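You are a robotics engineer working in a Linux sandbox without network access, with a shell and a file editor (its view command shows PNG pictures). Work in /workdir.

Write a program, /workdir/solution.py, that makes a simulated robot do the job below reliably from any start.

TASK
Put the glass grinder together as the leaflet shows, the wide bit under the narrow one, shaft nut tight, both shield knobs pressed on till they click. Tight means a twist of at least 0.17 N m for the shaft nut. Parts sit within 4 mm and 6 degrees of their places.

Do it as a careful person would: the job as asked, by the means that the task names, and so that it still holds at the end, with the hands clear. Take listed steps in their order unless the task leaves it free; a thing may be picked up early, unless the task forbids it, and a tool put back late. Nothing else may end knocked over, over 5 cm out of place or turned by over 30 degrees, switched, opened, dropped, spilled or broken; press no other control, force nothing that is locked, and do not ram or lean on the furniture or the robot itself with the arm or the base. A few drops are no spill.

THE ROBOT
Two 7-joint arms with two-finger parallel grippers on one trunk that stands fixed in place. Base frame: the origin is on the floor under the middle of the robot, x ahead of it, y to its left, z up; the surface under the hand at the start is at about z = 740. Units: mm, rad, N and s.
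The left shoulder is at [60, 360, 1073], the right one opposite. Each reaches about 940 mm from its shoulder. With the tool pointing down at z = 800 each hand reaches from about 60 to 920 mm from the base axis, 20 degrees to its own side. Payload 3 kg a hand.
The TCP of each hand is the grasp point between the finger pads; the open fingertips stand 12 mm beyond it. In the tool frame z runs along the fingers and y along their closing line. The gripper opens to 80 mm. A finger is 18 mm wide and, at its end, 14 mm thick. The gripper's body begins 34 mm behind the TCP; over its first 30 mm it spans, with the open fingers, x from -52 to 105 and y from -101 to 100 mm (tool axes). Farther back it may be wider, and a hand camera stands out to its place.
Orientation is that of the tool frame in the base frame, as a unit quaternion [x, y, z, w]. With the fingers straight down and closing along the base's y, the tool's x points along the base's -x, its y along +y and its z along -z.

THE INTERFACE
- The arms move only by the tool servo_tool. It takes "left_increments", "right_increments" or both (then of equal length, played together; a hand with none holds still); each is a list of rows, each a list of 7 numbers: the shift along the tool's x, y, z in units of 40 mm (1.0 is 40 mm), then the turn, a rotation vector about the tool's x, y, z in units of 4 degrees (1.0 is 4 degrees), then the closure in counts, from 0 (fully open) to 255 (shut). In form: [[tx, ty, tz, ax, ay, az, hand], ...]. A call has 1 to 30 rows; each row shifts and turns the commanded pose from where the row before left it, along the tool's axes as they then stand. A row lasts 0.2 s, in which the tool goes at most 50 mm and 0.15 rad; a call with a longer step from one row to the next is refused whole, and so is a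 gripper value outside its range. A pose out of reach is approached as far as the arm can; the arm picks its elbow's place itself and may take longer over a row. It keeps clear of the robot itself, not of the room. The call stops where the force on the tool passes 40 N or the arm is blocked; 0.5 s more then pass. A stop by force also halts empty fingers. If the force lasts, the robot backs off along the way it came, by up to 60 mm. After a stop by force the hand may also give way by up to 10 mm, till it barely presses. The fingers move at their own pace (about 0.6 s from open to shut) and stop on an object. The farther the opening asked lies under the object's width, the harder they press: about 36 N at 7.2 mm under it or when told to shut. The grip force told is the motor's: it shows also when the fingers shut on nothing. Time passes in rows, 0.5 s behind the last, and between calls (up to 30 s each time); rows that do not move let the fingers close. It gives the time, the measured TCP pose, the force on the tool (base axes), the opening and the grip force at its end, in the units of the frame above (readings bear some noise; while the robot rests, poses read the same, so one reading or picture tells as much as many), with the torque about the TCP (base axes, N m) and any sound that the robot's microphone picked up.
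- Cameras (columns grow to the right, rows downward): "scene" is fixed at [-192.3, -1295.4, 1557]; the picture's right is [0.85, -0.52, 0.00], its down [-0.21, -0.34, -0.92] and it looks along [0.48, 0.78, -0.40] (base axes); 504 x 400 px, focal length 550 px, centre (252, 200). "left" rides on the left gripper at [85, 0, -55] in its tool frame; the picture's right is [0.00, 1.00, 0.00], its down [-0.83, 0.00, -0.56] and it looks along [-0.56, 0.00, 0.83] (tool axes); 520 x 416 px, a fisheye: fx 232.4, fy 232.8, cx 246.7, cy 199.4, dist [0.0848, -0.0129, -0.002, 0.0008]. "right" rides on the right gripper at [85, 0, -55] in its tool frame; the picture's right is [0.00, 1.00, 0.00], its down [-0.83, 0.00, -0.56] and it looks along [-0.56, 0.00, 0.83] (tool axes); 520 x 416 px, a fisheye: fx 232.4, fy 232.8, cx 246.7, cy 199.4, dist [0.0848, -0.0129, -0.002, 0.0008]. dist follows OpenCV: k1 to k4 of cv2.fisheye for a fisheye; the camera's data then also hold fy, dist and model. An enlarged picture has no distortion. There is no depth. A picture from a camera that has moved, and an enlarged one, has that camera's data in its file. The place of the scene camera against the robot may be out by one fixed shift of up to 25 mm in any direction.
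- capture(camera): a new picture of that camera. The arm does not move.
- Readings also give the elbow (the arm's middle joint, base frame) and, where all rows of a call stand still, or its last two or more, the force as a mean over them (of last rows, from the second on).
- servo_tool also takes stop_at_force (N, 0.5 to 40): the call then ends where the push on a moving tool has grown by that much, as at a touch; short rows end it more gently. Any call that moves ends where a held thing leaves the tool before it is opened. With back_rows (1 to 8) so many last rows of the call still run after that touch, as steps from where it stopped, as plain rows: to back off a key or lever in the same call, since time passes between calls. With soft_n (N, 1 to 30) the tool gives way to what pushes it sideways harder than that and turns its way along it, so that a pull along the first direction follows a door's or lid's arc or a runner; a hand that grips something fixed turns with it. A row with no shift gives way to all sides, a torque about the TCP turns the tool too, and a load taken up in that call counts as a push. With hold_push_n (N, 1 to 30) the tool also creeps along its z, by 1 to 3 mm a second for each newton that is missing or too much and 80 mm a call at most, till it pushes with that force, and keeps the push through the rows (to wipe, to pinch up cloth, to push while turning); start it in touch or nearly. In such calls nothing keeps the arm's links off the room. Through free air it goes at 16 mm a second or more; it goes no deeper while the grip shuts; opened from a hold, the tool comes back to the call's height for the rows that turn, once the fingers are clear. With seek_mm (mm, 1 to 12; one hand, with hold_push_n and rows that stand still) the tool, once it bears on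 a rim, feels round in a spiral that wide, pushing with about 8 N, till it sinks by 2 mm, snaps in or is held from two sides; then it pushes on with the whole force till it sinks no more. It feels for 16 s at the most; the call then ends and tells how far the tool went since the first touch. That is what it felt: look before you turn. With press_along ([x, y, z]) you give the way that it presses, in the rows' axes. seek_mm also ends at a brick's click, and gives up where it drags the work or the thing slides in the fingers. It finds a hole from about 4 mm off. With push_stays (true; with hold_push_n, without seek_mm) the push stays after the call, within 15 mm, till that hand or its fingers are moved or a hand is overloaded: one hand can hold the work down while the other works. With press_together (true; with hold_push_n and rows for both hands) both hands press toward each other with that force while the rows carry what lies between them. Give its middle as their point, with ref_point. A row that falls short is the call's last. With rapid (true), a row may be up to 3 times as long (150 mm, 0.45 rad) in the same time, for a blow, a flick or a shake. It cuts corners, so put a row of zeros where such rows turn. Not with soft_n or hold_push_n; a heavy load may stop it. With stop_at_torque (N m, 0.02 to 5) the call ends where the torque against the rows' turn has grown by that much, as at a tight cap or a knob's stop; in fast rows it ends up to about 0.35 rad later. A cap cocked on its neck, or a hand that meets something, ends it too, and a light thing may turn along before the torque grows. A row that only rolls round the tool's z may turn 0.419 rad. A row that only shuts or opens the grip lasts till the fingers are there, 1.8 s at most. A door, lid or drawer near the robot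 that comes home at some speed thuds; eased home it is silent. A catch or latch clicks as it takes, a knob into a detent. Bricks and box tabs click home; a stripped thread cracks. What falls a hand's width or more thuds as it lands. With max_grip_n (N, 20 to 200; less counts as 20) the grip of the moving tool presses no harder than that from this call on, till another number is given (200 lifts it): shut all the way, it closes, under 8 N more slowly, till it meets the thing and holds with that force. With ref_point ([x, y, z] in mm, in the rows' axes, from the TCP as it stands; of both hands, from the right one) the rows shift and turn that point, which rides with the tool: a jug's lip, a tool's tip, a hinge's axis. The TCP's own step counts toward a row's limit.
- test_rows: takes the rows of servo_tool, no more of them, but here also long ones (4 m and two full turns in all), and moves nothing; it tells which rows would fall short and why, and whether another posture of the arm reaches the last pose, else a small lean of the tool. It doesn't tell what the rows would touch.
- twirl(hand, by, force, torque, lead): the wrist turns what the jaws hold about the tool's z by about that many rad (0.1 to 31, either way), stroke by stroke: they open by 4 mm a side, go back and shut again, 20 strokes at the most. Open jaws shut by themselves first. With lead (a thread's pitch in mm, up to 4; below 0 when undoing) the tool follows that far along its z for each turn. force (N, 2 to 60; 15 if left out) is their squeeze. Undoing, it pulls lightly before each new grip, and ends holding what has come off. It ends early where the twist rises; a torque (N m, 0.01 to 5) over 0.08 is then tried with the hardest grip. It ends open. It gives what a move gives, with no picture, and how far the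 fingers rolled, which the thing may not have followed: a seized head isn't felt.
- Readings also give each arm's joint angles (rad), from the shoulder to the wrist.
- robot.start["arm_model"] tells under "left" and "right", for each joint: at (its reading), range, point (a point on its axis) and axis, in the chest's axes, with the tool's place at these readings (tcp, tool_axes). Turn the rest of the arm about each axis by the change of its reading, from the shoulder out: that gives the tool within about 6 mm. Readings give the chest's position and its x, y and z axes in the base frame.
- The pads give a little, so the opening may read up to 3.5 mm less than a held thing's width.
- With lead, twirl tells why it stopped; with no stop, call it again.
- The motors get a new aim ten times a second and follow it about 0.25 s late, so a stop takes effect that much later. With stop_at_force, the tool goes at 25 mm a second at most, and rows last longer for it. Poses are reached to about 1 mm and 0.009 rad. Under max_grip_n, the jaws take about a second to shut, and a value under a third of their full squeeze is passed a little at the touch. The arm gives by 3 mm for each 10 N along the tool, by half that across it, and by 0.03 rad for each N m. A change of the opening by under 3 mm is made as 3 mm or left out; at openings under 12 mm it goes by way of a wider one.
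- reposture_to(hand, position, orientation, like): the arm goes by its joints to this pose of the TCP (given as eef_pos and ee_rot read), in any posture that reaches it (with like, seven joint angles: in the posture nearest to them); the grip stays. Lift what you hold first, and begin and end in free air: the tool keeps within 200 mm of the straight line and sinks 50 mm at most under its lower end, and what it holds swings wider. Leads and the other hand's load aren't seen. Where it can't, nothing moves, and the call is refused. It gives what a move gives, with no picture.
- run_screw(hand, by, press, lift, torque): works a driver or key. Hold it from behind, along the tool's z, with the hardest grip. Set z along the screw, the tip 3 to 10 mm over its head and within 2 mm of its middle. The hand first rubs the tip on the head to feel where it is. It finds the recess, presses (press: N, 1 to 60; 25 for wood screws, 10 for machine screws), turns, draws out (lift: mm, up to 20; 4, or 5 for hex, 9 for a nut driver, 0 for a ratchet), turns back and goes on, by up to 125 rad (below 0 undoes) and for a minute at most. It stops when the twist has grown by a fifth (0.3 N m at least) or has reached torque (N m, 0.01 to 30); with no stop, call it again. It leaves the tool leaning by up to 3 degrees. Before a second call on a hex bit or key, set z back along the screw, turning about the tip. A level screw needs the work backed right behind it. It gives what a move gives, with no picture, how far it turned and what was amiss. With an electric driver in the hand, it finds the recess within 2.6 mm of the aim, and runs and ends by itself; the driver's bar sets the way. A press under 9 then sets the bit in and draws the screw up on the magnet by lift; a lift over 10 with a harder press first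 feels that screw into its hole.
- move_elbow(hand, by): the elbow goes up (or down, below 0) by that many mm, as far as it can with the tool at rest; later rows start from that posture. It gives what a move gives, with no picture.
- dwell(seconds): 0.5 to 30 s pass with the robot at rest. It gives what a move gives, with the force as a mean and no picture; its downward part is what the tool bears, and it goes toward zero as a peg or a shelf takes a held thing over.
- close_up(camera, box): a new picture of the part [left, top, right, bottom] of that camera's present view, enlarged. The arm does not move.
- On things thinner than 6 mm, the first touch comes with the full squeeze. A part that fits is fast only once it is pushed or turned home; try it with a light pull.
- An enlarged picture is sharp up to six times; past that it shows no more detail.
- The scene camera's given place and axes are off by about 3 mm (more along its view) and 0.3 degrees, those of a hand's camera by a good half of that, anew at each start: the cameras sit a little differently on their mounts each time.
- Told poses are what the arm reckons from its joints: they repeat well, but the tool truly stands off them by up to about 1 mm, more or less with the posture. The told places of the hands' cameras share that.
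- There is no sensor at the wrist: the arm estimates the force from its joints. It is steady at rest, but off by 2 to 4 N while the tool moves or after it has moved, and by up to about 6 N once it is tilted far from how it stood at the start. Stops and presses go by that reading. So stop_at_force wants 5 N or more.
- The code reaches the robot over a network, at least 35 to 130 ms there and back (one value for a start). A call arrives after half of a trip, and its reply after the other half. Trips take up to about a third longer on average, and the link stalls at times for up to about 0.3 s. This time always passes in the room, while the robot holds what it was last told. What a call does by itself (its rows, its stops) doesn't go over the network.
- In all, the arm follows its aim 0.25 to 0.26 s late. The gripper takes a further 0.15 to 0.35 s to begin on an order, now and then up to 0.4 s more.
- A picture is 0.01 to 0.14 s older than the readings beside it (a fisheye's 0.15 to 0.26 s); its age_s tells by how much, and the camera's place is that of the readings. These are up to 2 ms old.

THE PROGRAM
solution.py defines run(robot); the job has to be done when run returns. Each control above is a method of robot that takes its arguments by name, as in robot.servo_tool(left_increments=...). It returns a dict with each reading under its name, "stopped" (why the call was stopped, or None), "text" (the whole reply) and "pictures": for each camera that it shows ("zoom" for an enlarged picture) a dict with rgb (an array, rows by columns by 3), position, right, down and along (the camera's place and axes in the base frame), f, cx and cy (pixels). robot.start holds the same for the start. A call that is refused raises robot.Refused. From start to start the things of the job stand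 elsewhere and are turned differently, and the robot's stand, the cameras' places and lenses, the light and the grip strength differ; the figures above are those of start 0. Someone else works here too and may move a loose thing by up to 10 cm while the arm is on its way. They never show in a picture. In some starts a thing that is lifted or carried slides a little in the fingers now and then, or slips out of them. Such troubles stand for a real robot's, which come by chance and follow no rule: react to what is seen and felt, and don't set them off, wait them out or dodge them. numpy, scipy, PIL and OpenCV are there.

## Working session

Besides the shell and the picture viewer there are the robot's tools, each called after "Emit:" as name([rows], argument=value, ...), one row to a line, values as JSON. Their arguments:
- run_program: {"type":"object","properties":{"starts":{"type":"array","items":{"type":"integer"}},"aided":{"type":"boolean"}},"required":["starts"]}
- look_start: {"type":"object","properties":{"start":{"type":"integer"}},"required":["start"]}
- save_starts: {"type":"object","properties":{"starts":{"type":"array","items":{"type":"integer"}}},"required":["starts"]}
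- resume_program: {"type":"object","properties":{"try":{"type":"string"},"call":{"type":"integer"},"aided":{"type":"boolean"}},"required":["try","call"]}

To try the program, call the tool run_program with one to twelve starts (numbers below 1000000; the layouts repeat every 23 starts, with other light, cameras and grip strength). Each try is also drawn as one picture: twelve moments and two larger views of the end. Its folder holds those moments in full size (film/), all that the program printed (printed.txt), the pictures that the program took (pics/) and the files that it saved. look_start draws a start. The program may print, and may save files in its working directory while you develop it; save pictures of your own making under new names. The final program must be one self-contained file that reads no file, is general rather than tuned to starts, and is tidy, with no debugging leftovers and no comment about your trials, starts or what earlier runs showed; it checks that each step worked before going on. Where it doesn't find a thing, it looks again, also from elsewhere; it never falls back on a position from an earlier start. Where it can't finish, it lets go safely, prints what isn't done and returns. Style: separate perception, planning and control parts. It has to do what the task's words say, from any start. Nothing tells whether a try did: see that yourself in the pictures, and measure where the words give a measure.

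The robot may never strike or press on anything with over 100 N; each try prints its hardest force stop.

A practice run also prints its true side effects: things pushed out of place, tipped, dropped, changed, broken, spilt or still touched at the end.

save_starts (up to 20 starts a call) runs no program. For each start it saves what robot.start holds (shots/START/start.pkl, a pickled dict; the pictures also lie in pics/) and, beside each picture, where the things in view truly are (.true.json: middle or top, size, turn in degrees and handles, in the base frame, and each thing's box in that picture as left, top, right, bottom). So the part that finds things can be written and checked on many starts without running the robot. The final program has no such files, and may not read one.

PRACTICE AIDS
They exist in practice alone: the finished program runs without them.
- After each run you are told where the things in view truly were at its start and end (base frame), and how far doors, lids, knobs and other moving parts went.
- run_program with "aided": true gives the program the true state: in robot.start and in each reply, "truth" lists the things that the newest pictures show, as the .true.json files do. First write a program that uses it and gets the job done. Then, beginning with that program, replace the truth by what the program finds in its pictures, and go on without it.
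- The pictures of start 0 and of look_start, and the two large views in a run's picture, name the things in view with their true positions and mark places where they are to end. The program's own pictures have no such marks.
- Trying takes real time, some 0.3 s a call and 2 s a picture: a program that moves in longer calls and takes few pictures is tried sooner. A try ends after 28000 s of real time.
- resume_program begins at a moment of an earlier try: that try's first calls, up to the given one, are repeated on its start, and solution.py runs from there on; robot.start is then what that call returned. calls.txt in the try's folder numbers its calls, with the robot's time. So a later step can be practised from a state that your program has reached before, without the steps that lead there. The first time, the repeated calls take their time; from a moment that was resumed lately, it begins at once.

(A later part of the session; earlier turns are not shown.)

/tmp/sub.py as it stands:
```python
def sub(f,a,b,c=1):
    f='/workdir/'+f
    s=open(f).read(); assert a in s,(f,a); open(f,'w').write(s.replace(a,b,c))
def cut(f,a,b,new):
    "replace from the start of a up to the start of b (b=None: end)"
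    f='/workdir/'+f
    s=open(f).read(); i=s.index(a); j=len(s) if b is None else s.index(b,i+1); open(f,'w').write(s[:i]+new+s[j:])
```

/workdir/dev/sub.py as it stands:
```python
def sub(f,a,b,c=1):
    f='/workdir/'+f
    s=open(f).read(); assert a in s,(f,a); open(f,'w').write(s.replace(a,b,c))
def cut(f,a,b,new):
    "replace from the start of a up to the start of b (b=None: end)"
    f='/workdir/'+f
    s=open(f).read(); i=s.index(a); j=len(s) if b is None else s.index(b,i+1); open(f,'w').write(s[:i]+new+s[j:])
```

```bash
cd /workdir/dev; cp sub.py /tmp/; cat lg.sh; cat log.py; cat e5.py; W=175 ./lg.sh 044_start12 | grep -n -i sponge | head -50
```

```text
#!/bin/sh
# lg.sh run from-pattern [to-pattern]
sed -n "/${2:-survey done}/,${3:+/$3/}${3:-\$}p" /workdir/runs/$1/log.txt 2>/dev/null >/tmp/lg.txt || true
if [ -n "$3" ]; then sed -n "/$2/,/$3/p" /workdir/runs/$1/log.txt > /tmp/lg.txt; fi
grep -v '   grip' /tmp/lg.txt | sed 's/stops so far: [0-9]*, the hardest at [0-9]* N|*//' | grep -Ev "servo_tool (left|right) \{('stop_at_force': [0-9.]*)?\} .* w [0-9.]* [0-9.]* *$" | sed "s/'press_along': \[[^]]*\]//; s/servo_tool//; s/tr(yaw [^)]*)//; s/; the commanded pose.*//; s/the force on the tool changed by as much as was asked/force/; s/stopped in row \([0-9]*\) ([a-z]* hand)/stop \1/; s/the [a-z]* tool went since the first touch/went/; s/it sank and bears again, or is held from two sides/sank/; s/{'stop_at_force': \([0-9.]*\)}/f\1/; s/'hold_push_n'/push/; s/ 0\.[01]s$//; s/   */ /g; s/\[ /[/g" | cut -c1-${W:-250}
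import pickle,time,traceback,sys
np.set_printoptions(precision=2,suppress=True,linewidth=200)
TK={'grinder housing':HOUSING,'shaft seal':SEAL,'wide grinding bit':WIDE_BIT,'narrow grinding bit':NARROW_BIT,'wick sponge':SPONGE,'filler block':FILLER,'straight fence':FENCE,'wide splash guard':WIDE_GUARD,'narrow splash guard':NARROW_GUARD,'work grid':GRID,'eye shield':SHIELD,'water tray':TRAY,'shield post':POST}
DEV={'n':0,'calls':0,'t0':time.time(),'log':open('log.txt','w'),'truth':[],'clock':0,'w':None}
class DevCap(BaseException): pass
def log(*a):
    print('[%d c%d t%.0f]'%(DEV['n'],DEV['calls'],DEV['clock']),*a,file=DEV['log']);DEV['log'].flush()
def truth_err(kind,pose):
    c=carry(pose,kind.shape.centre)
    ts=[t for t in DEV['truth'] if TK.get(t['name']) is kind]
    if not ts: return ''
    t=min(ts,key=lambda t:length(c-t['centre']))
    return 'err %s tr(yaw %s tilt %s)'%((c-t['centre']).round(1),t.get('yaw'),t.get('tilt'))
def desc(kind,pose):
    return '%s %s yaw %.1f tilt %.1f %s'%(kind.name,carry(pose,kind.shape.centre).round(1),heading(pose[:3,0]),angle_between(pose[:3,2],Z),truth_err(kind,pose))
_call=Link.call
def call(self,name,**k):
    DEV['calls']+=1
    if time.time()-DEV['t0']>DEV.get('cap',5000) or DEV.get('mish',0)>DEV.get('most',16): raise DevCap('dev cap')
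    r=_call(self,name,**k)
    DEV['clock']=self.readings.get('clock',0)
    if r.get('truth') and name=='close_up': DEV['truth']=r['truth'] if isinstance(r['truth'],list) else r['truth']['things']
    if name not in ('close_up','dwell') and (name!='reposture_to' or r.get('stopped')):
        opts={a:b for a,b in k.items() if 'increments' not in a}
        h=k.get('hand') or ('left' if 'left_increments' in k else 'right')
        extra=[l for l in r['text'].split('\n') if not l.startswith(('left_','right_','chest','clock','left joints','right joints','stops so far'))]
        if set(opts)-{'stop_at_force'} or r.get('stopped') or extra:
            log('  ',name,h,opts,self.readings[h+'_eef_pos'],'F',self.readings[h+'_ft_force'],'w',self.readings[h+'_grip_width'],self.readings[h+'_finger_force'],'|'.join(extra)[:420])
    return r
Link.call=call
_pic=Arm.picture
def picture(self,box):
    v=_pic(self,box);v.n=DEV['n']
    p=self.link.readings['pictures']['zoom']
    w=DEV['w']
    pickle.dump(dict(pic={k:(cv2.imencode('.png',x)[1] if k=='rgb' else x) for k,x in p.items()},pos=self.reading('eef_pos'),opening=self.opening,hand=self.name,mount=self.camera.mount,gain=self.camera.gain,truth=DEV['truth'],
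        things=[(t.kind.name,t.pose) for t in w.scene.things],hold=[(a.name,a.load.kind.name,a.hold) for a in w.arms if a.load],call=DEV['calls']),open('v%03d.pkl'%DEV['n'],'wb'))
    DEV['n']+=1
    return v
Arm.picture=picture
def wrap(cls,name,after):
    f=getattr(cls,name) if not isinstance(cls,dict) else cls[name]
    def g(*a,**k):
        t=time.process_time();r=f(*a,**k);after(r,time.process_time()-t,*a);return r
    if isinstance(cls,dict): cls[name]=g
    else: setattr(cls,name,g)
_init=Scout.__init__
def init(self,robot):
    _init(self,robot);DEV['w']=self
    pickle.dump(dict({k:v for k,v in robot.start.items() if k!='pictures'},cams={h:{k:v for k,v in robot.start['pictures'][h].items() if k!='rgb'} for h in ('left','right')}),open('start.pkl','wb'))
Scout.__init__=init
def dump_scene(w,name):
    pickle.dump(dict(things=[(t.kind.name,t.pose) for t in w.scene.things],high=w.scene.high,mounts=[a.camera.mount for a in w.arms],gains=[a.camera.gain for a in w.arms]),open(name,'wb'))
wrap(Scout,'examine',lambda r,dt,*a:log('examine',desc(r[0].kind,r[0].pose),'score %.2f'%r[1],'%.1fs'%dt))
wrap(Scout,'find',lambda r,dt,s,k,*a:r or log('NOT FOUND',k.name))
import resource
wrap(Scout,'survey',lambda r,dt,w:(dump_scene(w,'scene.pkl'),log('survey done cpu %.0f real %.0f'%(dt,time.time()-DEV['t0']))))
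wrap(Arm,'calibrate',lambda r,dt,a:log('calib',a.camera.mount[:3,3]-NOMINAL_MOUNT[:3,3]))
wrap(Scout,'measure_housing',lambda r,dt,w,m:log('housing',desc(HOUSING,m[0].pose)))
wrap(Scout,'measure_loads',lambda r,dt,w,m:[log('load',desc(t.kind,t.pose)) for t in m[1:]])

def dump_state(w,name,**k):
    pickle.dump(dict(things=[(t.kind.name,t.pose) for t in w.scene.things],high=w.scene.high,mounts=[a.camera.mount for a in w.arms],
      readings={a:b for a,b in w.link.readings.items() if a not in ('pictures','truth')},loads=[(w.scene.things.index(a.load),a.hold) if a.load else None for a in w.arms],**k),open(name,'wb'))
def _fp(r,dt,arm,target,space):
    if r is None:
        n='nopath%d.pkl'%DEV['calls'];dump_state(DEV['w'],n,arm=arm.name,target=target);log('NO PATH',n,arm.name,target[:3,3],'%.1fs'%dt)
    elif dt>3: log('slow path %.1f'%dt)
wrap(globals(),'find_path',_fp)
_mi=Mishap.__init__
def mi(self,*a): Exception.__init__(self,*a);log('MISHAP',*a)
Mishap.__init__=mi

def dump_job(w,name):
    dump_state(w,name,gains=[a.camera.gain for a in w.arms],closures=[a.closure for a in w.arms],secured=[w.steps.index(s) for s in w.secured],
       placed=[(w.steps.index(s),w.scene.things.index(t)) for s,t in w.placed.items()],calls=DEV['calls'],n=DEV['n'])
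def resumed(robot,folder,name):
    d=pickle.load(open(folder+'/'+name,'rb'))
    st=pickle.load(open(folder+'/start.pkl','rb'));st.update(d['readings'])
    st.update({k:v for k,v in robot.start.items() if k!='pictures'})
    class R:
        start=st
        def __getattr__(s,n): return getattr(robot,n)
    st['pictures']={h:dict(p,rgb=np.zeros((416,520,3))) for h,p in st['cams'].items()}
    w=Job(R());KN={k.name:k for k in globals().values() if isinstance(k,Kind)}
    for k,T in d['things']: w.scene.add(KN[k],frame(Rotation.from_matrix(T[:3,:3]).as_matrix(),T[:3,3]))
    w.secured={w.steps[s] for s in d.get('secured',[s for s,t in d['placed']])}
    w.scene.high=d['high'];stand_walls(w.scene)
    for t in w.scene.of_kind(LEAFLET): w.scene.fixtures.append(leaflet_stand(t))
    for a,m,g,c in zip(w.arms,d['mounts'],d['gains'],d['closures']): a.camera.mount,a.camera.gain,a.closure=m,g,c
    for s,t in d['placed']: w.placed[w.steps[s]]=w.scene.things[t]
    for s,t in w.placed.items():
        if 'secured' not in d: t.pose=w.housing.pose@s.seat
    for a,l in zip(w.arms,d['loads']):
        if l:
            a.load,a.hold=w.scene.things[l[0]],l[1];a.grasp=Grasp(a.load.kind,inverse(a.hold),min(a.load.kind.pinches,key=lambda p:abs(p.width-a.opening-1)))
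    DEV['calls']=d['calls'];DEV['n']=d['n'];w.at=name[5:7]
    return w
def rel(w,pose):
    T=inverse(w.housing.pose)@pose
    return 'inH %s'%(T[:3,3].round(1),)
def tl(tool): 
    l,y=lean_and_yaw(tool);return '%s yaw %.0f lean %.0f'%(tool[:3,3].round(),y,np.degrees(length(l)))
def before(cls,name,fn):
    f=getattr(cls,name)
    def g(*a,**k): fn(*a);return f(*a,**k)
    setattr(cls,name,g)
def _do(w,step):
    if w.is_done(step): return
    n='state%02d_%d.pkl'%(w.steps.index(step),DEV['calls']);dump_job(w,n);log('=====',step.name,n,'cpu %.0f real %.0f'%(time.process_time(),time.time()-DEV['t0']))
before(Job,'do',_do)
before(Job,'clear_the_way',lambda w:(dump_job(w,'stateCC_%d.pkl'%DEV['calls']),log('===== clear')))
wrap(globals(),'plan_room',lambda r,dt,arms,th,*a:log('room for',th.kind.name,r and (r[0][0].kind.name,r[1],[t.kind.name for t in r[2]]),'%.1fs'%dt))
wrap(globals(),'plan_route',lambda r,dt,arms,th,*a:(r is None or sys._getframe(3).f_code.co_name!='first_stranded') and log('route',th.kind.name,th.centre.round(),r and ('%.1f'%r.cost,r.pick.arm.name,tl(r.pick.tool),'rest '+tl(r.rest.tool) if r.rest else 'handover' if r.take else 'drag '+tl(r.drag.tool) if r.drag else 'direct '+tl(r.place.tool)),'%.1fs'%dt))
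wrap(globals(),'plan_regrip',lambda r,dt,*a:log('regrip',r and (r.arm.name,tl(r.tool)),'%.1fs'%dt))
wrap(globals(),'find_seated',lambda r,dt,step,seat,views,*a:log('   SEATED',np.round(DEV['w'].offset(step,r[0]),1),'s %.2f'%r[1],true_offset(DEV['w'],step),[v.n for v in views]))
def true_offset(w,step):
    hs=[t for t in DEV['truth'] if t['name']=='grinder housing'];ts=[t for t in DEV['truth'] if TK.get(t['name']) is step.kind]
    if not hs or not ts: return ''
    H=flat_pose(*hs[0]['centre'],heading(w.housing.pose[:3,0]))@shift(*-HOUSING.shape.centre);c=carry(H@step.seat,step.kind.shape.centre)
    t=min(ts,key=lambda t:length(c-t['centre']));return 'TRUE off %s tilt %s'%((t['centre']-c).round(),t['tilt'])
def dv(a,b,c): return (deviation(a,b,c)*[1,1,1,57.3,57.3,57.3]).round(1)
wrap(globals(),'refit',lambda r,dt,k,p,views,*a:log('   refit',desc(k,r[0]),'d',dv(r[0],p,k.shape.centre),'s %.2f'%r[1],[v.n for v in views]) if sys._getframe(2).f_code.co_name not in ('find_held','find_seated','measure_loads','find_near') else None)
wrap(globals(),'find_held',lambda r,dt,k,hold,tool,sq,views,*a:log('   held',k.name,'d(tool)',dv(inverse(tool)@r,hold,k.shape.centre),truth_err(k,r),[v.n for v in views],'%.1fs'%dt))
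wrap(globals(),'refit_group',lambda r,dt,sc,m,views,start,*a:log('   group',m[0].kind.name,'d',dv(m[0].pose,start,m[0].kind.shape.centre),truth_err(m[0].kind,m[0].pose),'s %.2f'%r,[v.n for v in views],'%.1fs'%dt))
before(Job,'recover',lambda w:(DEV.update(mish=DEV.get('mish',0)+1),isinstance(sys.exc_info()[1],Mishap) or log('BUG',traceback.format_exc()[-1500:])))
wrap(globals(),'find_swing',lambda r,dt,arm,sp:log('SWING',arm.name,arm.joints,len(r),'%.1fs'%dt))
wrap(Handler,'lower',lambda r,dt,*a:log('   lowered, left %.1f'%r))
before(Arm,'check_grip',lambda a:log('   grip',a.opening,a.reading('finger_force')))
wrap(globals(),'find_near',lambda r,dt,k,p,views,*a:log('   near',desc(k,r[0]),'d',dv(r[0],p,k.shape.centre),'s %.2f'%r[1],[v.n for v in views]))
RESUME=None
def run(robot):
    try:
        w=resumed(robot,*RESUME) if RESUME else Job(robot)
        if not RESUME: w.persist('survey',w.survey)
        if not RESUME or w.at=='CC': w.persist('clear',w.clear_the_way)
        for step in w.steps:
            if not w.do(step) and step not in w.placed:
                log('FAILED',step.name);dump_job(w,'failed%02d_%d.pkl'%(w.steps.index(step),DEV['calls']));break
        w.persist('leave',w.leave)
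        log('not done:',[s.name for s in w.steps if not w.is_done(s)]);dump_job(w,'end.pkl')
    except BaseException: log(traceback.format_exc());print('EXC',traceback.format_exc()[-300:])
    log('END cpu %.0f real %.0f mem %d'%(time.process_time(),time.time()-DEV['t0'],resource.getrusage(0).ru_maxrss/1000))
55:[87 c375 t622] ===== wick sponge state03_375.pkl cpu 44 real 532
56:[87 c375 t622] route wick sponge [508. -92. 761.] ('0.4', 'left', '[509. -92. 777.] yaw -37 lean 15', 'direct [682. 317. 852.] yaw 87 lean 15') 0.4s
57:[88 c380 t630] near wick sponge [508.2 -91.1 761.5] yaw 53.0 tilt 0.1 err [0.2 0.9 0.5] d [0.2 0.5 0.7 -0. 0. -0.1] s 1.00 [87]
61:[88 c393 t645] MISHAP the wick sponge has slipped
63:[88 c395 t647] MISHAP the wick sponge has slipped
64:[88 c395 t647] route wick sponge [508. -91. 769.] ('0.2', 'left', '[509. -91. 786.] yaw -37 lean 15', 'direct [682. 317. 852.] yaw 87 lean 15')
66:[88 c399 t652] MISHAP the wick sponge is not in the fingers
67:[90 c407 t664] examine wick sponge [515.2 -123.2 747.8] yaw 14.1 tilt 90.2 err [0.2 0.8 -0.2] score 0.96 0.9s
68:[90 c407 t664] route wick sponge [515. -123. 748.] ('5.9', 'left', '[518. -133. 758.] yaw -76 lean 30', 'direct [682. 327. 846.] yaw -93 lean 60') 0.4s
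69:[91 c411 t671] near wick sponge [515. -123.1 748.4] yaw 14.0 tilt 90.1 err [0. 0.9 0.4] d [-0.1 0.1 0.6 -0. -0. -0.1] s 1.00 [90]
70:[92 c425 t687] held wick sponge d(tool) [-0. 0.2 -0.9 -0.1 -0.9 -0.3] err [-0. 0.8 0.3] [91]
71:[92 c425 t687] route wick sponge [516. -123. 795.] ('3.8', 'left', '[518. -133. 805.] yaw -76 lean 30', 'direct [682. 326. 845.] yaw -93 lean 59')
73:[95 c431 t697] held wick sponge d(tool) [-0.1 0. 0.2 -0. -0.1 0. ] err [0.5 0.8 -0.3] [94]
74:[96 c435 t702] held wick sponge d(tool) [0.9 0.1 -6.3 0.4 31.3 1.3] err [0.4 6.8 2. ] [95]
75:[96 c435 t702] MISHAP the wick sponge has slid in the fingers
76:[96 c436 t704] route wick sponge [681. 323. 888.] ('8.4', 'left', '[681. 326. 896.] yaw -93 lean 59', 'rest [376. -12. 755.] yaw -149 lean 1')
77:[97 c440 t714] held wick sponge d(tool) [-0.4 -0.3 6.3 0.1 -40.9 -1.1] err [1.3 0.7 -0.3] [96]
79:[99 c456 t738] examine wick sponge [379.9 -10.5 747.9] yaw 120.0 tilt 90.1 err [-0.1 0.5 -0.1] score 0.98 0.3s
80:[99 c456 t738] route wick sponge [380. -10. 748.] ('4.4', 'left', '[393. -3. 758.] yaw -150 lean 30', 'direct [682. 327. 849.] yaw 87 lean 60') 0.3s
81:[100 c460 t745] near wick sponge [380.1 -10.6 748.2] yaw 119.9 tilt 89.8 err [0.1 0.4 0.2] d [0.3 -0.1 0.3 0.1 -0.3 -0.1] s 0.99 [99]
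82:[101 c469 t757] held wick sponge d(tool) [2.4 0.1 5.4 -0.3 15.5 0.1] err [0.4 0.5 -5.7] [100]
83:[101 c469 t757] route wick sponge [379. -11. 789.] ('1.3', 'left', '[393. -3. 806.] yaw -150 lean 30', 'direct [682. 328. 854.] yaw 88 lean 44')
85:[103 c477 t775] held wick sponge d(tool) [0.3 0. -0.6 0.1 -0.7 -0.3] err [-0.4 -4.5 -0.8] [102]
86:[104 c481 t780] held wick sponge d(tool) [-0. 0. -0.3 -0. -0.8 -0.1] err [-0.1 -3.3 -1.2] [103]
95:[109 c506 t823] near wick sponge [682.4 318.4 840.9] yaw -2.0 tilt 0.6 err [0.4 4.4 -0.1] d [1. 0.4 -0.4 0.2 -0.5 0.7] s 0.70 [108]
99:[113 c531 t861] MISHAP the wick sponge is not in its seat
101:[117 c547 t891] examine wick sponge [681.7 313.5 840.7] yaw -2.6 tilt 155.1 err [0.7 0.5 -0.3] score 0.84 3.0s
102:[117 c547 t891] route wick sponge [682. 314. 841.] ('1.1', 'left', '[682. 308. 861.] yaw 87 lean 5', 'direct [682. 322. 856.] yaw 87 lean 30') 1.5s
103:[118 c552 t902] near wick sponge [681.4 313.5 840.8] yaw -2.8 tilt 154.9 err [0.4 0.5 -0.2] d [-0.3 -0. 0.1 0.1 -0.2 -0.2] s 0.90 [117]
105:[118 c567 t923] MISHAP the wick sponge is not in the fingers
107:[122 c584 t956] examine wick sponge [689.1 338.4 828.7] yaw 156.9 tilt 107.5 err [0.1 0.4 -0.3] score 0.96 1.6s
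108:[122 c584 t956] route wick sponge [689. 338. 829.] ('6.0', 'left', '[685. 333. 840.] yaw 67 lean 7', 'rest [380. -17. 773.] yaw -90 lean 65') 3.5s
109:[123 c589 t968] near wick sponge [688.9 338.1 829.2] yaw 157.0 tilt 107.3 err [-0.1 0.1 0.2] d [-0.3 -0.3 0.5 0.1 -0.2 0.1] s 1.00 [122]
111:[123 c601 t982] MISHAP the wick sponge has slipped
112:[123 c602 t985] route wick sponge [689. 338. 873.] ('5.5', 'left', '[685. 333. 884.] yaw 66 lean 7', 'rest [386. -7. 773.] yaw 30 lean 65')
113:[124 c606 t993] held wick sponge d(tool) [-0.9 -0. -0.1 0.6 -0.6 -0.1] err [0.3 0.8 -0. ] [123]
115:[126 c621 t1020] examine wick sponge [383.2 -8.3 760.9] yaw 119.8 tilt 0.1 err [0.2 0.7 -0.1] score 0.91 0.3s
116:[126 c621 t1020] route wick sponge [383. -8. 761.] ('0.8', 'left', '[386. -7. 773.] yaw -150 lean 15', 'direct [682. 321. 847.] yaw -93 lean 15') 0.6s
117:[127 c625 t1027] near wick sponge [383.9 -8.1 761.2] yaw 119.6 tilt 0.2 err [0.9 0.9 0.2] d [0.7 0.2 0.3 0.2 -0.2 -0.2] s 0.99 [126]
119:[128 c636 t1042] held wick sponge d(tool) [-2. -0.1 0.1 0.4 -2.3 -0.3] err [-2. -0.5 -2. ] [127]
120:[128 c636 t1042] route wick sponge [382. -8. 809.] ('0.2', 'left', '[386. -6. 820.] yaw -150 lean 15', 'direct [682. 322. 847.] yaw -93 lean 13')
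122:[131 c643 t1052] held wick sponge d(tool) [1. 0.1 -1.5 -0.1 0.8 -0. ] err [0.2 -0. -1.1] [130]
123:[132 c647 t1057] held wick sponge d(tool) [1.7 0.1 -0.7 -0.2 1.7 -0.3] err [-0.3 1.3 -1.4] [131]
```

```bash
cd /workdir; sed -n '/state03/,/state04/p' runs/044_start12/log.txt | cut -c1-230 | sed -n '14,62p'; for r in runs/04[0-4]_*; do echo $r $(grep -c "MISHAP.*sponge" $r/log.txt) $(grep "route wick sponge" $r/log.txt | head -1 | grep -o "direct.*lean [0-9]*\|rest.*lean [0-9]*" | sed 's/\[.*\]//'); done
```

```text
[88 c396 t648]    servo_tool left {} [508.6, -91.6, 809.9] F [0.0, 1.1, 0.7] w 16.4 19.2 stopped in row 3 (left hand): the held thing left the tool; the commanded pose is now the measured one
[88 c397 t649]    grip 20.0 0.2
[88 c399 t652] MISHAP the wick sponge is not in the fingers
[90 c407 t664] examine wick sponge [ 515.2 -123.2  747.8] yaw 14.1 tilt 90.2 err [ 0.2  0.8 -0.2] tr(yaw -166.0 tilt 90) score 0.96 0.9s
[90 c407 t664] route wick sponge [ 515. -123.  748.] ('5.9', 'left', '[ 518. -133.  758.] yaw -76 lean 30', 'direct [682. 327. 846.] yaw -93 lean 60') 0.4s
[91 c411 t671]    near wick sponge [ 515.  -123.1  748.4] yaw 14.0 tilt 90.1 err [0.  0.9 0.4] tr(yaw -166.0 tilt 90) d [-0.1  0.1  0.6 -0.  -0.  -0.1] s 1.00 [90]
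[91 c421 t683]    grip 21.0 3.9
[91 c423 t686]    grip 21.2 3.5
[92 c425 t687]    held wick sponge d(tool) [-0.   0.2 -0.9 -0.1 -0.9 -0.3] err [-0.   0.8  0.3] tr(yaw -166.0 tilt 90) [91] 0.0s
[92 c425 t687] route wick sponge [ 516. -123.  795.] ('3.8', 'left', '[ 518. -133.  805.] yaw -76 lean 30', 'direct [682. 326. 845.] yaw -93 lean 59') 0.0s
[94 c430 t697]    group housing d [-0.5  0.  -0.9  0.1 -0.   0. ] err [-0.3 -0.5 -0.9] tr(yaw -3.0 tilt 0) s 0.32 [92, 93] 0.1s
[94 c430 t697]    grip 21.2 3.6
[95 c431 t697]    held wick sponge d(tool) [-0.1  0.   0.2 -0.  -0.1  0. ] err [ 0.5  0.8 -0.3] tr(yaw 177.0 tilt 1) [94] 0.1s
[96 c435 t702]    grip 21.2 3.0
[96 c435 t702]    held wick sponge d(tool) [ 0.9  0.1 -6.3  0.4 31.3  1.3] err [0.4 6.8 2. ] tr(yaw 177.0 tilt 1) [95] 0.1s
[96 c435 t702] MISHAP the wick sponge has slid in the fingers
[96 c436 t704] route wick sponge [681. 323. 888.] ('8.4', 'left', '[681. 326. 896.] yaw -93 lean 59', 'rest [376. -12. 755.] yaw -149 lean 1') 0.1s
[96 c438 t713]    grip 21.2 3.7
[97 c440 t714]    held wick sponge d(tool) [ -0.4  -0.3   6.3   0.1 -40.9  -1.1] err [ 1.3  0.7 -0.3] tr(yaw 121.0 tilt 60) [96] 0.0s
[97 c448 t725]    lowered, left 0.7
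[99 c456 t738] examine wick sponge [379.9 -10.5 747.9] yaw 120.0 tilt 90.1 err [-0.1  0.5 -0.1] tr(yaw 120.0 tilt 90) score 0.98 0.3s
[99 c456 t738] route wick sponge [380. -10. 748.] ('4.4', 'left', '[393.  -3. 758.] yaw -150 lean 30', 'direct [682. 327. 849.] yaw 87 lean 60') 0.3s
[100 c460 t745]    near wick sponge [380.1 -10.6 748.2] yaw 119.9 tilt 89.8 err [0.1 0.4 0.2] tr(yaw 120.0 tilt 90) d [ 0.3 -0.1  0.3  0.1 -0.3 -0.1] s 0.99 [99]
[100 c465 t753]    grip 21.2 3.7
[100 c467 t756]    grip 21.2 3.6
[101 c469 t757]    held wick sponge d(tool) [ 2.4  0.1  5.4 -0.3 15.5  0.1] err [ 0.4  0.5 -5.7] tr(yaw 120.0 tilt 90) [100] 0.1s
[101 c469 t757] route wick sponge [379. -11. 789.] ('1.3', 'left', '[393.  -3. 806.] yaw -150 lean 30', 'direct [682. 328. 854.] yaw 88 lean 44') 0.0s
[102 c476 t775]    group housing d [ 0.3  1.1  0.4  0.  -0.   0. ] err [-0.   0.7  0.4] tr(yaw -3.0 tilt 0) s 0.73 [101] 0.1s
[102 c476 t775]    grip 21.2 3.4
[103 c477 t775]    held wick sponge d(tool) [ 0.3  0.  -0.6  0.1 -0.7 -0.3] err [-0.4 -4.5 -0.8] tr(yaw -2.0 tilt 164) [102] 0.1s
[104 c481 t780]    grip 21.2 3.2
[104 c481 t780]    held wick sponge d(tool) [-0.   0.  -0.3 -0.  -0.8 -0.1] err [-0.1 -3.3 -1.2] tr(yaw -3.0 tilt 165) [103] 0.1s
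[104 c481 t780]    group housing d [ 0.  -0.1 -0.   0.   0.  -0. ] err [0.  0.6 0.3] tr(yaw -3.0 tilt 0) s 0.71 [101, 103] 0.1s
[104 c481 t780]    refit water tray [680.4 295.1 825.5] yaw -2.7 tilt 0.1 err [-0.6  1.1  0.5] tr(yaw -3.0 tilt 0) d [ 0.1  0.2  0.2  0.  -0.   0. ] s 0.77 [101, 103]
[104 c486 t786]    servo_tool left {'stop_at_force': 7.0} [682.8, 329.4, 860.2] F [0.1, 2.4, 3.1] w 21.2 3.3 stopped in row 4 (left hand): the force on the tool changed by as much as was asked; the commanded pose now lies on the r
[104 c486 t786]    lowered, left 6.5
[104 c487 t790]    servo_tool left {'hold_push_n': 12.0, 'press_along': [-0.7186021361362043, 0.007244392292638291, 0.695383698917939], 'seek_mm': 3} [682.9, 328.5, 837.6] F [0.6, 2.3, 3.4] w 21.2 3.4 the left tool went since the 
[106 c494 t802]    SEATED [0.2 5.1] s 0.31 TRUE off [ 1. -3.  6.] tilt 152 [104, 105]
[108 c501 t814]    SEATED [0.4 5.9] s 0.32 TRUE off [ 1. -3.  6.] tilt 152 [104, 105, 106, 107]
[108 c501 t814] regrip ('left', '[682. 321. 847.] yaw -93 lean 15') 1.3s
[109 c506 t823]    near wick sponge [682.4 318.4 840.9] yaw -2.0 tilt 0.6 err [ 0.4  4.4 -0.1] tr(yaw -3.0 tilt 152) d [ 1.   0.4 -0.4  0.2 -0.5  0.7] s 0.70 [108]
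[109 c516 t835]    grip 21.2 2.7
[109 c517 t837]    lowered, left 0.6
[111 c524 t847]    SEATED [0.1 6.8] s 0.40 TRUE off [ 0. -4.  6.] tilt 155 [109, 110]
[113 c531 t861]    SEATED [0.2 7.1] s 0.30 TRUE off [ 0. -4.  6.] tilt 155 [109, 110, 111, 112]
[113 c531 t861] MISHAP the wick sponge is not in its seat
[115 c538 t875]    SEATED [0.7 5.2] s 0.32 TRUE off [ 0. -4.  6.] tilt 155 [113, 114]
[117 c547 t891] examine wick sponge [681.7 313.5 840.7] yaw -2.6 tilt 155.1 err [ 0.7  0.5 -0.3] tr(yaw -3.0 tilt 155) score 0.84 3.0s
[117 c547 t891] route wick sponge [682. 314. 841.] ('1.1', 'left', '[682. 308. 861.] yaw 87 lean 5', 'direct [682. 322. 856.] yaw 87 lean 30') 1.5s
runs/040_start0 0 rest yaw 40 lean 45
runs/040_start16 0 direct yaw 1 lean 30
runs/040_start17 0 direct yaw -111 lean 15
runs/040_start18 0 rest yaw 60 lean 15
runs/040_start2 0 direct yaw 2 lean 15
runs/040_start4 0 direct yaw -4 lean 15
runs/040_start6 0 direct yaw -82 lean 15
runs/040_start9 0 direct yaw 0 lean 15
runs/041_start16 0
runs/041_start2 0
runs/041_start9 0
runs/042_start11 0 rest yaw -60 lean 15
runs/042_start13 0 direct yaw 0 lean 0
runs/042_start14 0
runs/042_start15 0 rest yaw -0 lean 60
runs/042_start18 2 rest yaw -100 lean 15
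runs/042_start3 1 direct yaw -75 lean 15
runs/042_start7 5 direct yaw -88 lean 60
runs/042_start8 0 rest yaw 90 lean 15
runs/043_start18 0
runs/044_start1 0 direct yaw -175 lean 60
runs/044_start10 0 direct yaw -85 lean 15
runs/044_start12 7 direct yaw 87 lean 15
runs/044_start19 0 direct yaw 99 lean 15
runs/044_start20 0 direct yaw -97 lean 0
runs/044_start21 0 rest yaw 100 lean 30
runs/044_start22 0 direct yaw 89 lean 0
runs/044_start5 0 direct yaw 178 lean 15
```

```bash
cd /workdir/dev; python3 d2.py 044_start12 4 +400 94 95 96 100; cat ../src/vision.py
```

```text
from parts import *

# ======================================================================
# PERCEPTION: pictures, and fitting known shapes to them
# ======================================================================

NOMINAL_MOUNT = shift(85, 0, -55) @ turn(Y, -34.25) @ turn(Z, 90)
TABLE_TINT = np.array([1.0, 0.685, 0.54])
# Ranges of hue (degrees) and saturation after white balance.
COLOURS = {"table": (13, 25, 0.29, 0.64), "red": (-20, 11.5, 0.6, 2), "orange": (11.5, 27, 0.63, 2),
           "yellow": (29, 65, 0.65, 2), "brass": (22, 58, 0.64, 2), "wood": (24.5, 48, 0.36, 0.8),
           "blue": (202, 255, 0.3, 2), "teal": (140, 202, 0.25, 2), "grey": (-99, 400, -1, 0.28)}
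LEVELS = np.arange(256, dtype=np.float32)
PLAY_DOWN_SHADE = np.eye(3) - 0.4 / 3


def ramp(values, middle, width):
    return np.clip((values - middle) / width + 0.5, 0, 1)


def sample(image, pixels):
    """An image's values at an array of (column, row) points."""
    flat = pixels.reshape(len(pixels), -1, 2).astype(np.float32)
    return cv2.remap(image, flat, None, cv2.INTER_LINEAR).reshape(pixels.shape[:-1] + image.shape[2:])


def tones(rgb):
    """A picture in log channels, with brightness played down against colour."""
    return cv2.transform(cv2.LUT(rgb, np.log(LEVELS + 20)), PLAY_DOWN_SHADE)


def gradients(image):
    return cv2.Scharr(image, -1, 1, 0, scale=1 / 32), cv2.Scharr(image, -1, 0, 1, scale=1 / 32)


class Camera:
    """A hand's camera: its lens, its place on the tool and its white balance."""

    def __init__(self, picture):
        self.matrix = np.array([[picture["f"], 0, picture["cx"]], [0, picture["fy"], picture["cy"]], [0, 0, 1]])
        self.distortion = np.array(picture["dist"], float)
        self.size = np.array(picture["rgb"].shape[1::-1])
        self.mount = NOMINAL_MOUNT.copy()
        self.gain = np.ones(3)

    def boxes(self, tool, points):
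        """Square parts of the fisheye picture that show the points between them; its last rows show the palm."""
        local = carry(inverse(tool @ self.mount), points)
        flat = local[:, :2] / np.maximum(local[:, 2:], 1.0)
        pixels = cv2.fisheye.distortPoints(flat[None], self.matrix, self.distortion)[0]
        free = self.size[0], min(self.size[1], self.matrix[1, 2] + 0.72 * self.matrix[1, 1])
        low, high = np.clip([pixels.min(0) - 15, pixels.max(0) + 15], 0, free)
        half = np.clip(max(high - low) / 2, 54, 150)
        ticks = [(a + half, b - half) if b - a > 2 * half + 60 else ((a + b) / 2,) for a, b in zip(low, high)]
        middles = np.clip(list(itertools.product(*ticks)), half, np.subtract(free, half))
        return [[int(value) for value in (*(middle - half), *(middle + half))] for middle in middles]

    def balance(self, views):
        """Sets the white balance by the table top."""
        pixels = np.vstack([view.rgb[::8, ::8].reshape(-1, 3) for view in views]).astype(np.float32)
        hue, saturation, _ = cv2.cvtColor(pixels[None], cv2.COLOR_RGB2HSV)[0].T
        table = pixels[(hue < 26) & (saturation > 0.3) & (saturation < 0.7)]
        gain = TABLE_TINT / np.median(table / table[:, :1], axis=0)
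        self.gain = gain / gain.max()


class View:
    """An enlarged picture, with the pose and the opening of the hand that took it."""

    def __init__(self, picture, position, opening, camera):
        axes = Rotation.from_matrix(np.stack([picture["right"], picture["down"], picture["along"]], 1)).as_matrix()
        self.tool = frame(axes @ NOMINAL_MOUNT[:3, :3].T, position)
        self.opening, self.gripper = opening, hand_shape(round(opening))
        self.camera, self.rgb = camera, np.ascontiguousarray(picture["rgb"], np.uint8)
        self.focal, self.middle = picture["f"], np.array([picture["cx"], picture["cy"]]) - 0.5
        self.size = np.array(self.rgb.shape[1::-1])

    @property
    def hand(self):
        return self.gripper, self.tool

    @property
    def pose(self):
        return self.tool @ self.camera.mount

    @property
    def eye(self):
        return self.pose[:3, 3]

    def project(self, points):
        local = carry(inverse(self.pose), points)
        return local[..., :2] / np.maximum(local[..., 2:], 1.0) * self.focal + self.middle

    def shows(self, pixels, border=4):
        return (np.minimum(pixels, self.size - 1 - pixels) > border).all(-1)

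    def scale(self, point):
        """Pixels to the millimetre at a point."""
        return self.focal / max(carry(inverse(self.pose), point)[2], 1.0)

    @functools.lru_cache(5)
    def slopes(self):
        """Gradients of the tones along the columns and along the rows."""
        return gradients(cv2.GaussianBlur(tones(self.rgb), (0, 0), 0.9))

    @functools.lru_cache(5)
    def mask(self, colour):
        """How much each pixel has the named colour, from 0 to 1."""
        image = cv2.transform(cv2.GaussianBlur(self.rgb, (0, 0), 0.7), np.diag(self.camera.gain))
        hue, saturation, value = cv2.split(cv2.cvtColor(image, cv2.COLOR_RGB2HSV_FULL))
        hues, depths = (LEVELS * 360 / 256 + 40) % 360 - 40, LEVELS / 255
        lights = LEVELS / float(np.median(value[::8, ::8]) + 5)
        if colour == "black":
            dim = cv2.LUT(value, ramp(-lights, -0.95, 0.3)) * cv2.LUT(saturation, ramp(-depths, -0.3, 0.1))
            return np.maximum(cv2.LUT(value, ramp(-lights, -0.3, 0.15)), dim)
        if colour == "white":
            return cv2.LUT(value, ramp(lights, 0.85, 0.3)) * cv2.LUT(saturation, ramp(-depths, -0.22, 0.08))
        low, high, pale, deep = COLOURS[colour]
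        return (cv2.LUT(hue, ramp(hues, low, 3) * ramp(-hues, -high, 3)) * cv2.LUT(value, ramp(depths, 0.07, 0.06))
                * cv2.LUT(saturation, ramp(depths, pale, 0.08) * ramp(-depths, -deep, 0.08)))

    def uncovered(self, pieces):
        """A mask of the pixels that show neither the fingers nor any of some convex pieces, given by their corners."""
        mask = np.ones(self.rgb.shape[:2], np.float32)
        pieces = np.vstack([carry(self.tool, self.gripper.pieces[:6]), *pieces])
        ahead = (carry(inverse(self.pose), pieces)[..., 2] > 10).all(1)
        for corners in np.clip(self.project(pieces[ahead]), -4000, 4000).round().astype(np.int32):
            cv2.fillConvexPoly(mask, cv2.convexHull(corners), 0.0)
        return mask

    def in_the_way(self, blockers, centre, radius):
        """Those of the bodies, and the hand itself, that may hide a ball."""
        way, found = self.eye - centre, [self.hand]
        for shape, pose in blockers:
            offset = carry(pose, shape.centre) - centre
            if length(offset - way * min(max(offset @ way / (way @ way), 0), 1)) < shape.radius + radius and not shape.is_clear:
                found.append((shape, pose))
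        return found

    def unhidden(self, points, blockers):
        free, eye = self.shows(self.project(points)), self.eye
        for shape, pose in blockers:
            own = inverse(pose)
            free[free] = ~shape.hides(carry(own, points[free]), carry(own, eye), 1.0)
        return free

    def outline(self, shape, pose, blockers, most):
        """A body's edges as seen here: points, outward ways, weights, which are contours; and the share in sight."""
        edges = shape.edges[self.shows(self.project(carry(pose, shape.edges[:, :3])))]
        some = edges[::math.ceil(len(edges) / (2.5 * most)) | 1]
        points, outward, weights, contour = shape.outline(some, carry(inverse(pose), self.eye))
        points, outward = carry(pose, points), outward @ pose[:3, :3].T
        free = self.unhidden(points, blockers)
        share = weights[free].sum() / (weights.sum() + 1e-9) * len(edges) / len(shape.edges)
        return points[free], outward[free], weights[free], contour[free], share

    def normals(self, points, outward):
        """Where edges lie in the picture, their outward normals there, and how these shift as the edges move."""
        pose = self.pose
        local, out = (points - pose[:3, 3]) @ pose[:3, :3], outward @ pose[:3, :3]
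        normals = unit(out[:, :2])
        flat = local[:, :2] / local[:, 2:]
        pull = np.column_stack([normals, -(normals * flat).sum(1)]) * self.focal / local[:, 2:]
        return flat * self.focal + self.middle, normals, pull @ pose[:3, :3].T

    def nearest_edges(self, pixels, normals, reach):
        """For each pixel: how far along its normal the likeliest edge lies, and how much that edge stands out."""
        side = 5
        steps = np.arange(-reach - side, reach + side + 1, dtype=np.float32)
        normals, pixels = normals.astype(np.float32), pixels.astype(np.float32)
        probes = pixels[:, None] + steps[:, None] * normals[:, None]
        aside = (normals[:, ::-1] * np.float32([-2, 2]))[:, None]
        columns, rows = (sample(slope, probes - aside) + sample(slope, probes) + sample(slope, probes + aside)
                         for slope in self.slopes())
        cosine, sine = normals[:, None, :1] / 3, normals[:, None, 1:] / 3
        across, along = (np.sqrt(np.einsum("ijk,ijk->ij", slope, slope))
                         for slope in (columns * cosine + rows * sine, rows * cosine - columns * sine))
        inner = across[:, side:-side]
        strength = inner - np.minimum(across[:, :-2 * side], across[:, 2 * side:])
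        peaks = ((inner >= across[:, side - 1:-side - 1]) & (inner > across[:, side + 1:1 - side])
                 & (inner > 2 * along[:, side:-side]) & (strength > 0.008))
        merit = np.sqrt(peaks * strength) * np.exp(-0.5 * (steps[side:-side] / (0.6 * reach)) ** 2)
        index, best = np.arange(len(pixels)), merit.argmax(1)
        before, peak, after = (across[index, best + side + k] for k in (-1, 0, 1))
        offsets = steps[best + side] + np.clip(0.5 * (before - after) / (before - 2 * peak + after - 1e-9), -0.5, 0.5)
        return offsets, (strength * peaks)[index, best]

    def responses(self, colour, centre, radius, step):
        """Maps around a ball for a search in steps: edges in 8 ways, the colour's slope, their corner and scale."""
        scale, middle = self.scale(centre), self.project(centre)
        half = 1.5 * radius * scale + 10
        left, top = np.clip(middle - half, 0, self.size - 24).astype(int)
        right, bottom = np.clip(middle + half, (left + 24, top + 24), self.size).astype(int)
        factor = min(1.0, 1.5 / (step * scale))
        image, mask = (cv2.resize(whole, None, fx=factor, fy=factor, interpolation=cv2.INTER_AREA) for whole in
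                       (tones(self.rgb[top:bottom, left:right]), self.mask(colour)[top:bottom, left:right]))
        columns, rows = gradients(cv2.GaussianBlur(image, (0, 0), 0.7))
        xx, xy, yy = (np.einsum("ijk,ijk->ij", a, b) for a, b in ((columns, columns), (columns, rows), (rows, rows)))
        energy = [np.sqrt(abs(xx + yy + (xx - yy) * math.cos(k * math.pi / 4) + 2 * xy * math.sin(k * math.pi / 4)) / 2)
                  for k in range(8)]
        edges = [np.maximum(energy[k] - 1.5 * energy[(k + 4) % 8], 0) for k in range(8)]
        blur = max(0.6, 0.6 * step * scale * factor)
        edges = np.array([cv2.GaussianBlur(edge / (edge + 0.045), (0, 0), blur) for edge in edges])
        return edges, gradients(cv2.GaussianBlur(mask, (0, 0), 1.3 * blur) * 3.3 * blur), (left, top), factor


def balanced(weights, normals):
    """Weights that sum to 1, in which the few edges that run across the rest count for more."""
    spread = normals.T @ (normals * weights[:, None]) / weights.sum() + 0.08 * np.eye(2)
    weights = weights * (normals @ np.linalg.inv(spread) * normals).sum(1)
    return weights / weights.sum()


class Tracing:
    """A body's edges as one picture should show them, kept in the body's frame while its pose is fitted."""

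    def __init__(self, shape, pose, view, blockers):
        self.view, self.radius = view, shape.radius
        hiding = view.in_the_way(blockers, carry(pose, shape.centre), shape.radius)
        points, outward, self.weights, self.contour, self.share = view.outline(shape, pose, hiding, 150 + 2 * shape.radius)
        self.points, self.outward = carry(inverse(pose), points), outward @ pose[:3, :3]
        self.scale = view.scale(carry(pose, shape.centre))

    def __bool__(self):
        return len(self.points) >= 4

    def terms(self, pose, reach):
        """What the picture says about a pose: edge points, their shift per mm, their misses (mm) and weights."""
        points = carry(pose, self.points)
        pixels, normals, pull = self.view.normals(points, self.outward @ pose[:3, :3].T)
        span = max(2, round(reach * self.scale))
        offsets, strength = self.view.nearest_edges(pixels, normals, span)
        # The samples of one picture share their errors, so together they count for a few only.
        worth = min(1.0, (8 + self.radius / 4) / self.weights.sum()) / (0.1 + 0.25 / self.scale) ** 2
        weights = worth * self.weights * strength / (strength + 0.025) / (1 + (offsets / (0.35 * span)) ** 2)
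        return points, pull / self.scale, offsets / self.scale, weights


def belief(shifts, turns, axes=np.eye(3), pivot=(0, 0, 0)):
    """The information matrix of a pose that is known to so many mm and degrees along the given axes.

    The shifts are those of a pivot, which is given from the body's middle.
    """
    basis = np.kron(np.eye(2), axes)
    basis[3:, :3] = np.cross(np.eye(3), pivot) @ axes
    return basis @ np.diag(1 / np.array([*shifts, *np.radians(turns)]) ** 2) @ basis.T


FREE = belief((15, 15, 15), (20, 20, 20))
LEVEL = belief((15, 15, 0.7), (0.1, 0.1, 20))


def deviation(pose, reference, centre):
    turned = cv2.Rodrigues(pose[:3, :3] @ reference[:3, :3].T)[0][:, 0]
    return np.hstack([carry(pose, centre) - carry(reference, centre), turned])


def fit(shape, start, views, blockers, trust, reaches, riders=()):
    """Moves a body from a first guess till its edges meet those in the pictures; reaches are in mm.

    Riders are further bodies, with their poses in the first one's frame, that move with it.
    """
    pose, traced, group = start, None, [(shape, SAME), *riders]
    for reach in reaches:
        if traced is None or gap(pose, traced)[0] > 2.5 or gap(pose, traced)[1] > 1.5:
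            traced, bodies = pose, [(member, pose @ own) for member, own in group]
            tracings = [(Tracing(*body, view, [*blockers, *bodies[:k], *bodies[k + 1:]]), group[k][1])
                        for view in views for k, body in enumerate(bodies)]
        centre = carry(pose, shape.centre)
        normal, right = trust.copy(), -trust @ deviation(pose, start, shape.centre)
        for tracing, own in tracings:
            if tracing:
                points, pull, misses, weights = tracing.terms(pose @ own, reach)
                rows = np.hstack([pull, cross(points - centre, pull)])
                normal += rows.T @ (rows * weights[:, None])
                right += rows.T @ (weights * misses)
        pose = nudged(pose, np.linalg.solve(normal, right), centre)
    return pose


def agreement(kind, pose, views, blockers, enough=0.35):
    """How well the pictures bear out a pose, from 0 to 1, by its edges and by its colour ending at them.

    It is less where the share of the edges that is in sight is not enough.
    """
    met, coloured, seen, rim = 0.0, 0.0, 0.0, 0.0
    for view in views:
        tracing = Tracing(kind.shape, pose, view, blockers)
        if not tracing:
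            continue
        pixels, normals, _ = view.normals(carry(pose, tracing.points), tracing.outward @ pose[:3, :3].T)
        slack = 0.6 + 0.3 * tracing.scale
        offsets, strength = view.nearest_edges(pixels, normals, max(2, round(2 * slack)))
        weights = tracing.share * balanced(tracing.weights, normals)
        met += weights @ (ramp(strength, 0.018, 0.02) * np.exp(-0.5 * (offsets / slack) ** 2))
        inside, outside = (sample(view.mask(kind.colour), pixels + side * normals * (tracing.scale + 1)) for side in SIDES)
        coloured += (weights * tracing.contour) @ (inside * (1 - 0.7 * outside))
        seen, rim = seen + tracing.share, rim + weights @ tracing.contour
    colour = (coloured / (rim + 1e-9) + 0.01) / (kind.coloured + 0.01)
    return met / max(seen, enough * len(views)) * (0.3 + 0.7 * min(1.0, colour))


def scan(kind, poses, offsets, views, blockers, step):
    """A coarse score for each of the poses at each of its offsets, all in one row."""
    scores, seen = [np.zeros(len(own)) for own in offsets], np.zeros(len(poses))
    centre, reach = carry(poses[0], kind.shape.centre), max(np.sqrt(dot(own, own).max()) for own in offsets)
    for view in views:
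        edges, slopes, corner, factor = view.responses(kind.colour, centre, kind.shape.radius + reach, step)
        height, width = edges.shape[1:]
        hiding = view.in_the_way(blockers, centre, kind.shape.radius)
        inward = inverse(view.pose)
        focal, (left, top) = np.float32(view.focal * factor), np.float32((view.middle + 0.5 - corner) * factor)
        for k, pose in enumerate(poses):
            points, outward, weights, contour, share = view.outline(kind.shape, pose, hiding, 50 + kind.shape.radius / 2)
            if len(points) < 4:
                continue
            normals = view.normals(points, outward)[1].astype(np.float32)
            ways = np.round(np.arctan2(normals[:, 1], normals[:, 0]) * 8 / math.pi).astype(np.int32) % 8
            moves = (inward[:3, :3] @ offsets[k].T).astype(np.float32)[:, :, None]
            x, y, z = carry(inward, points).T.astype(np.float32)[:, None] + moves
            cell = (np.clip(y / z * focal + top, 0, height - 1).astype(np.int32) * width
                    + np.clip(x / z * focal + left, 0, width - 1).astype(np.int32))
            fall = np.clip(-slopes[0].take(cell) * normals[:, 0] - slopes[1].take(cell) * normals[:, 1], -0.3, 1.0)
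            weights = balanced(weights, normals).astype(np.float32)
            scores[k] += share * (edges.take(cell + ways * height * width) @ weights + 0.7 * fall @ (weights * contour))
            seen[k] += share
    return np.hstack([own / max(share, 0.35 * len(views)) for own, share in zip(scores, seen)])


def patch(radius, step, *axes):
    """Offsets that fill a disc or a ball spanned by the axes."""
    ticks = np.arange(-math.ceil(radius / step), math.ceil(radius / step) + 1) * step
    grid = np.array(list(itertools.product(ticks, repeat=len(axes))))
    return grid[np.linalg.norm(grid, axis=1) <= radius + step / 2] @ np.array(axes)


def search(kind, poses, offsets, views, blockers, step, trust, tries):
    """The best of the poses and offsets, fitted to the pictures, and its agreement; offsets may be a list with each pose's own."""
    offsets = offsets if isinstance(offsets, list) else [offsets] * len(poses)
    scores, ends = scan(kind, poses, offsets, views, blockers, step), np.cumsum([len(own) for own in offsets])
    tried, best = [], (0.0, poses[0])
    for number in np.argsort(-scores)[:70 * tries]:
        k = np.searchsorted(ends, number, "right")
        guess = moved(poses[k], offsets[k][number - ends[k]])
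        apart = [kind.gap(guess, other) for other in tried]
        if any(distance < 2.2 * step and math.radians(angle) * kind.shape.radius < 3 * step for distance, angle in apart):
            continue
        if len(tried) == tries or (tried and scores[number] < 0.7 * scores.max()):
            break
        tried.append(guess)
        pose = fit(kind.shape, guess, views, blockers, trust, np.geomspace(1.5 * step, 0.7, 6))
        best = max(best, (agreement(kind, pose, views, blockers), pose), key=lambda found: found[0])
    return best[1], best[0]


def camera_shift(view):
    """How far a camera sits off its place on the tool, going by where its picture shows the pads."""
    blocks, edges = pads_shapes(view.opening)
    trust = belief((4, 4, 4), (0.05, 0.05, 0.05), view.tool[:3, :3], view.eye - carry(view.tool, blocks.centre))
    view.gripper = edges
    rough, _ = search(Kind("pads", blocks, "black"), [view.tool], patch(8, 0.7, X, Y, Z), [view], [], 0.7, trust, 6)
    seen = fit(edges, rough, [view], [], trust, (1.0, 0.7, 0.5, 0.5))
    return carry(inverse(seen), view.eye) - view.camera.mount[:3, 3]
```

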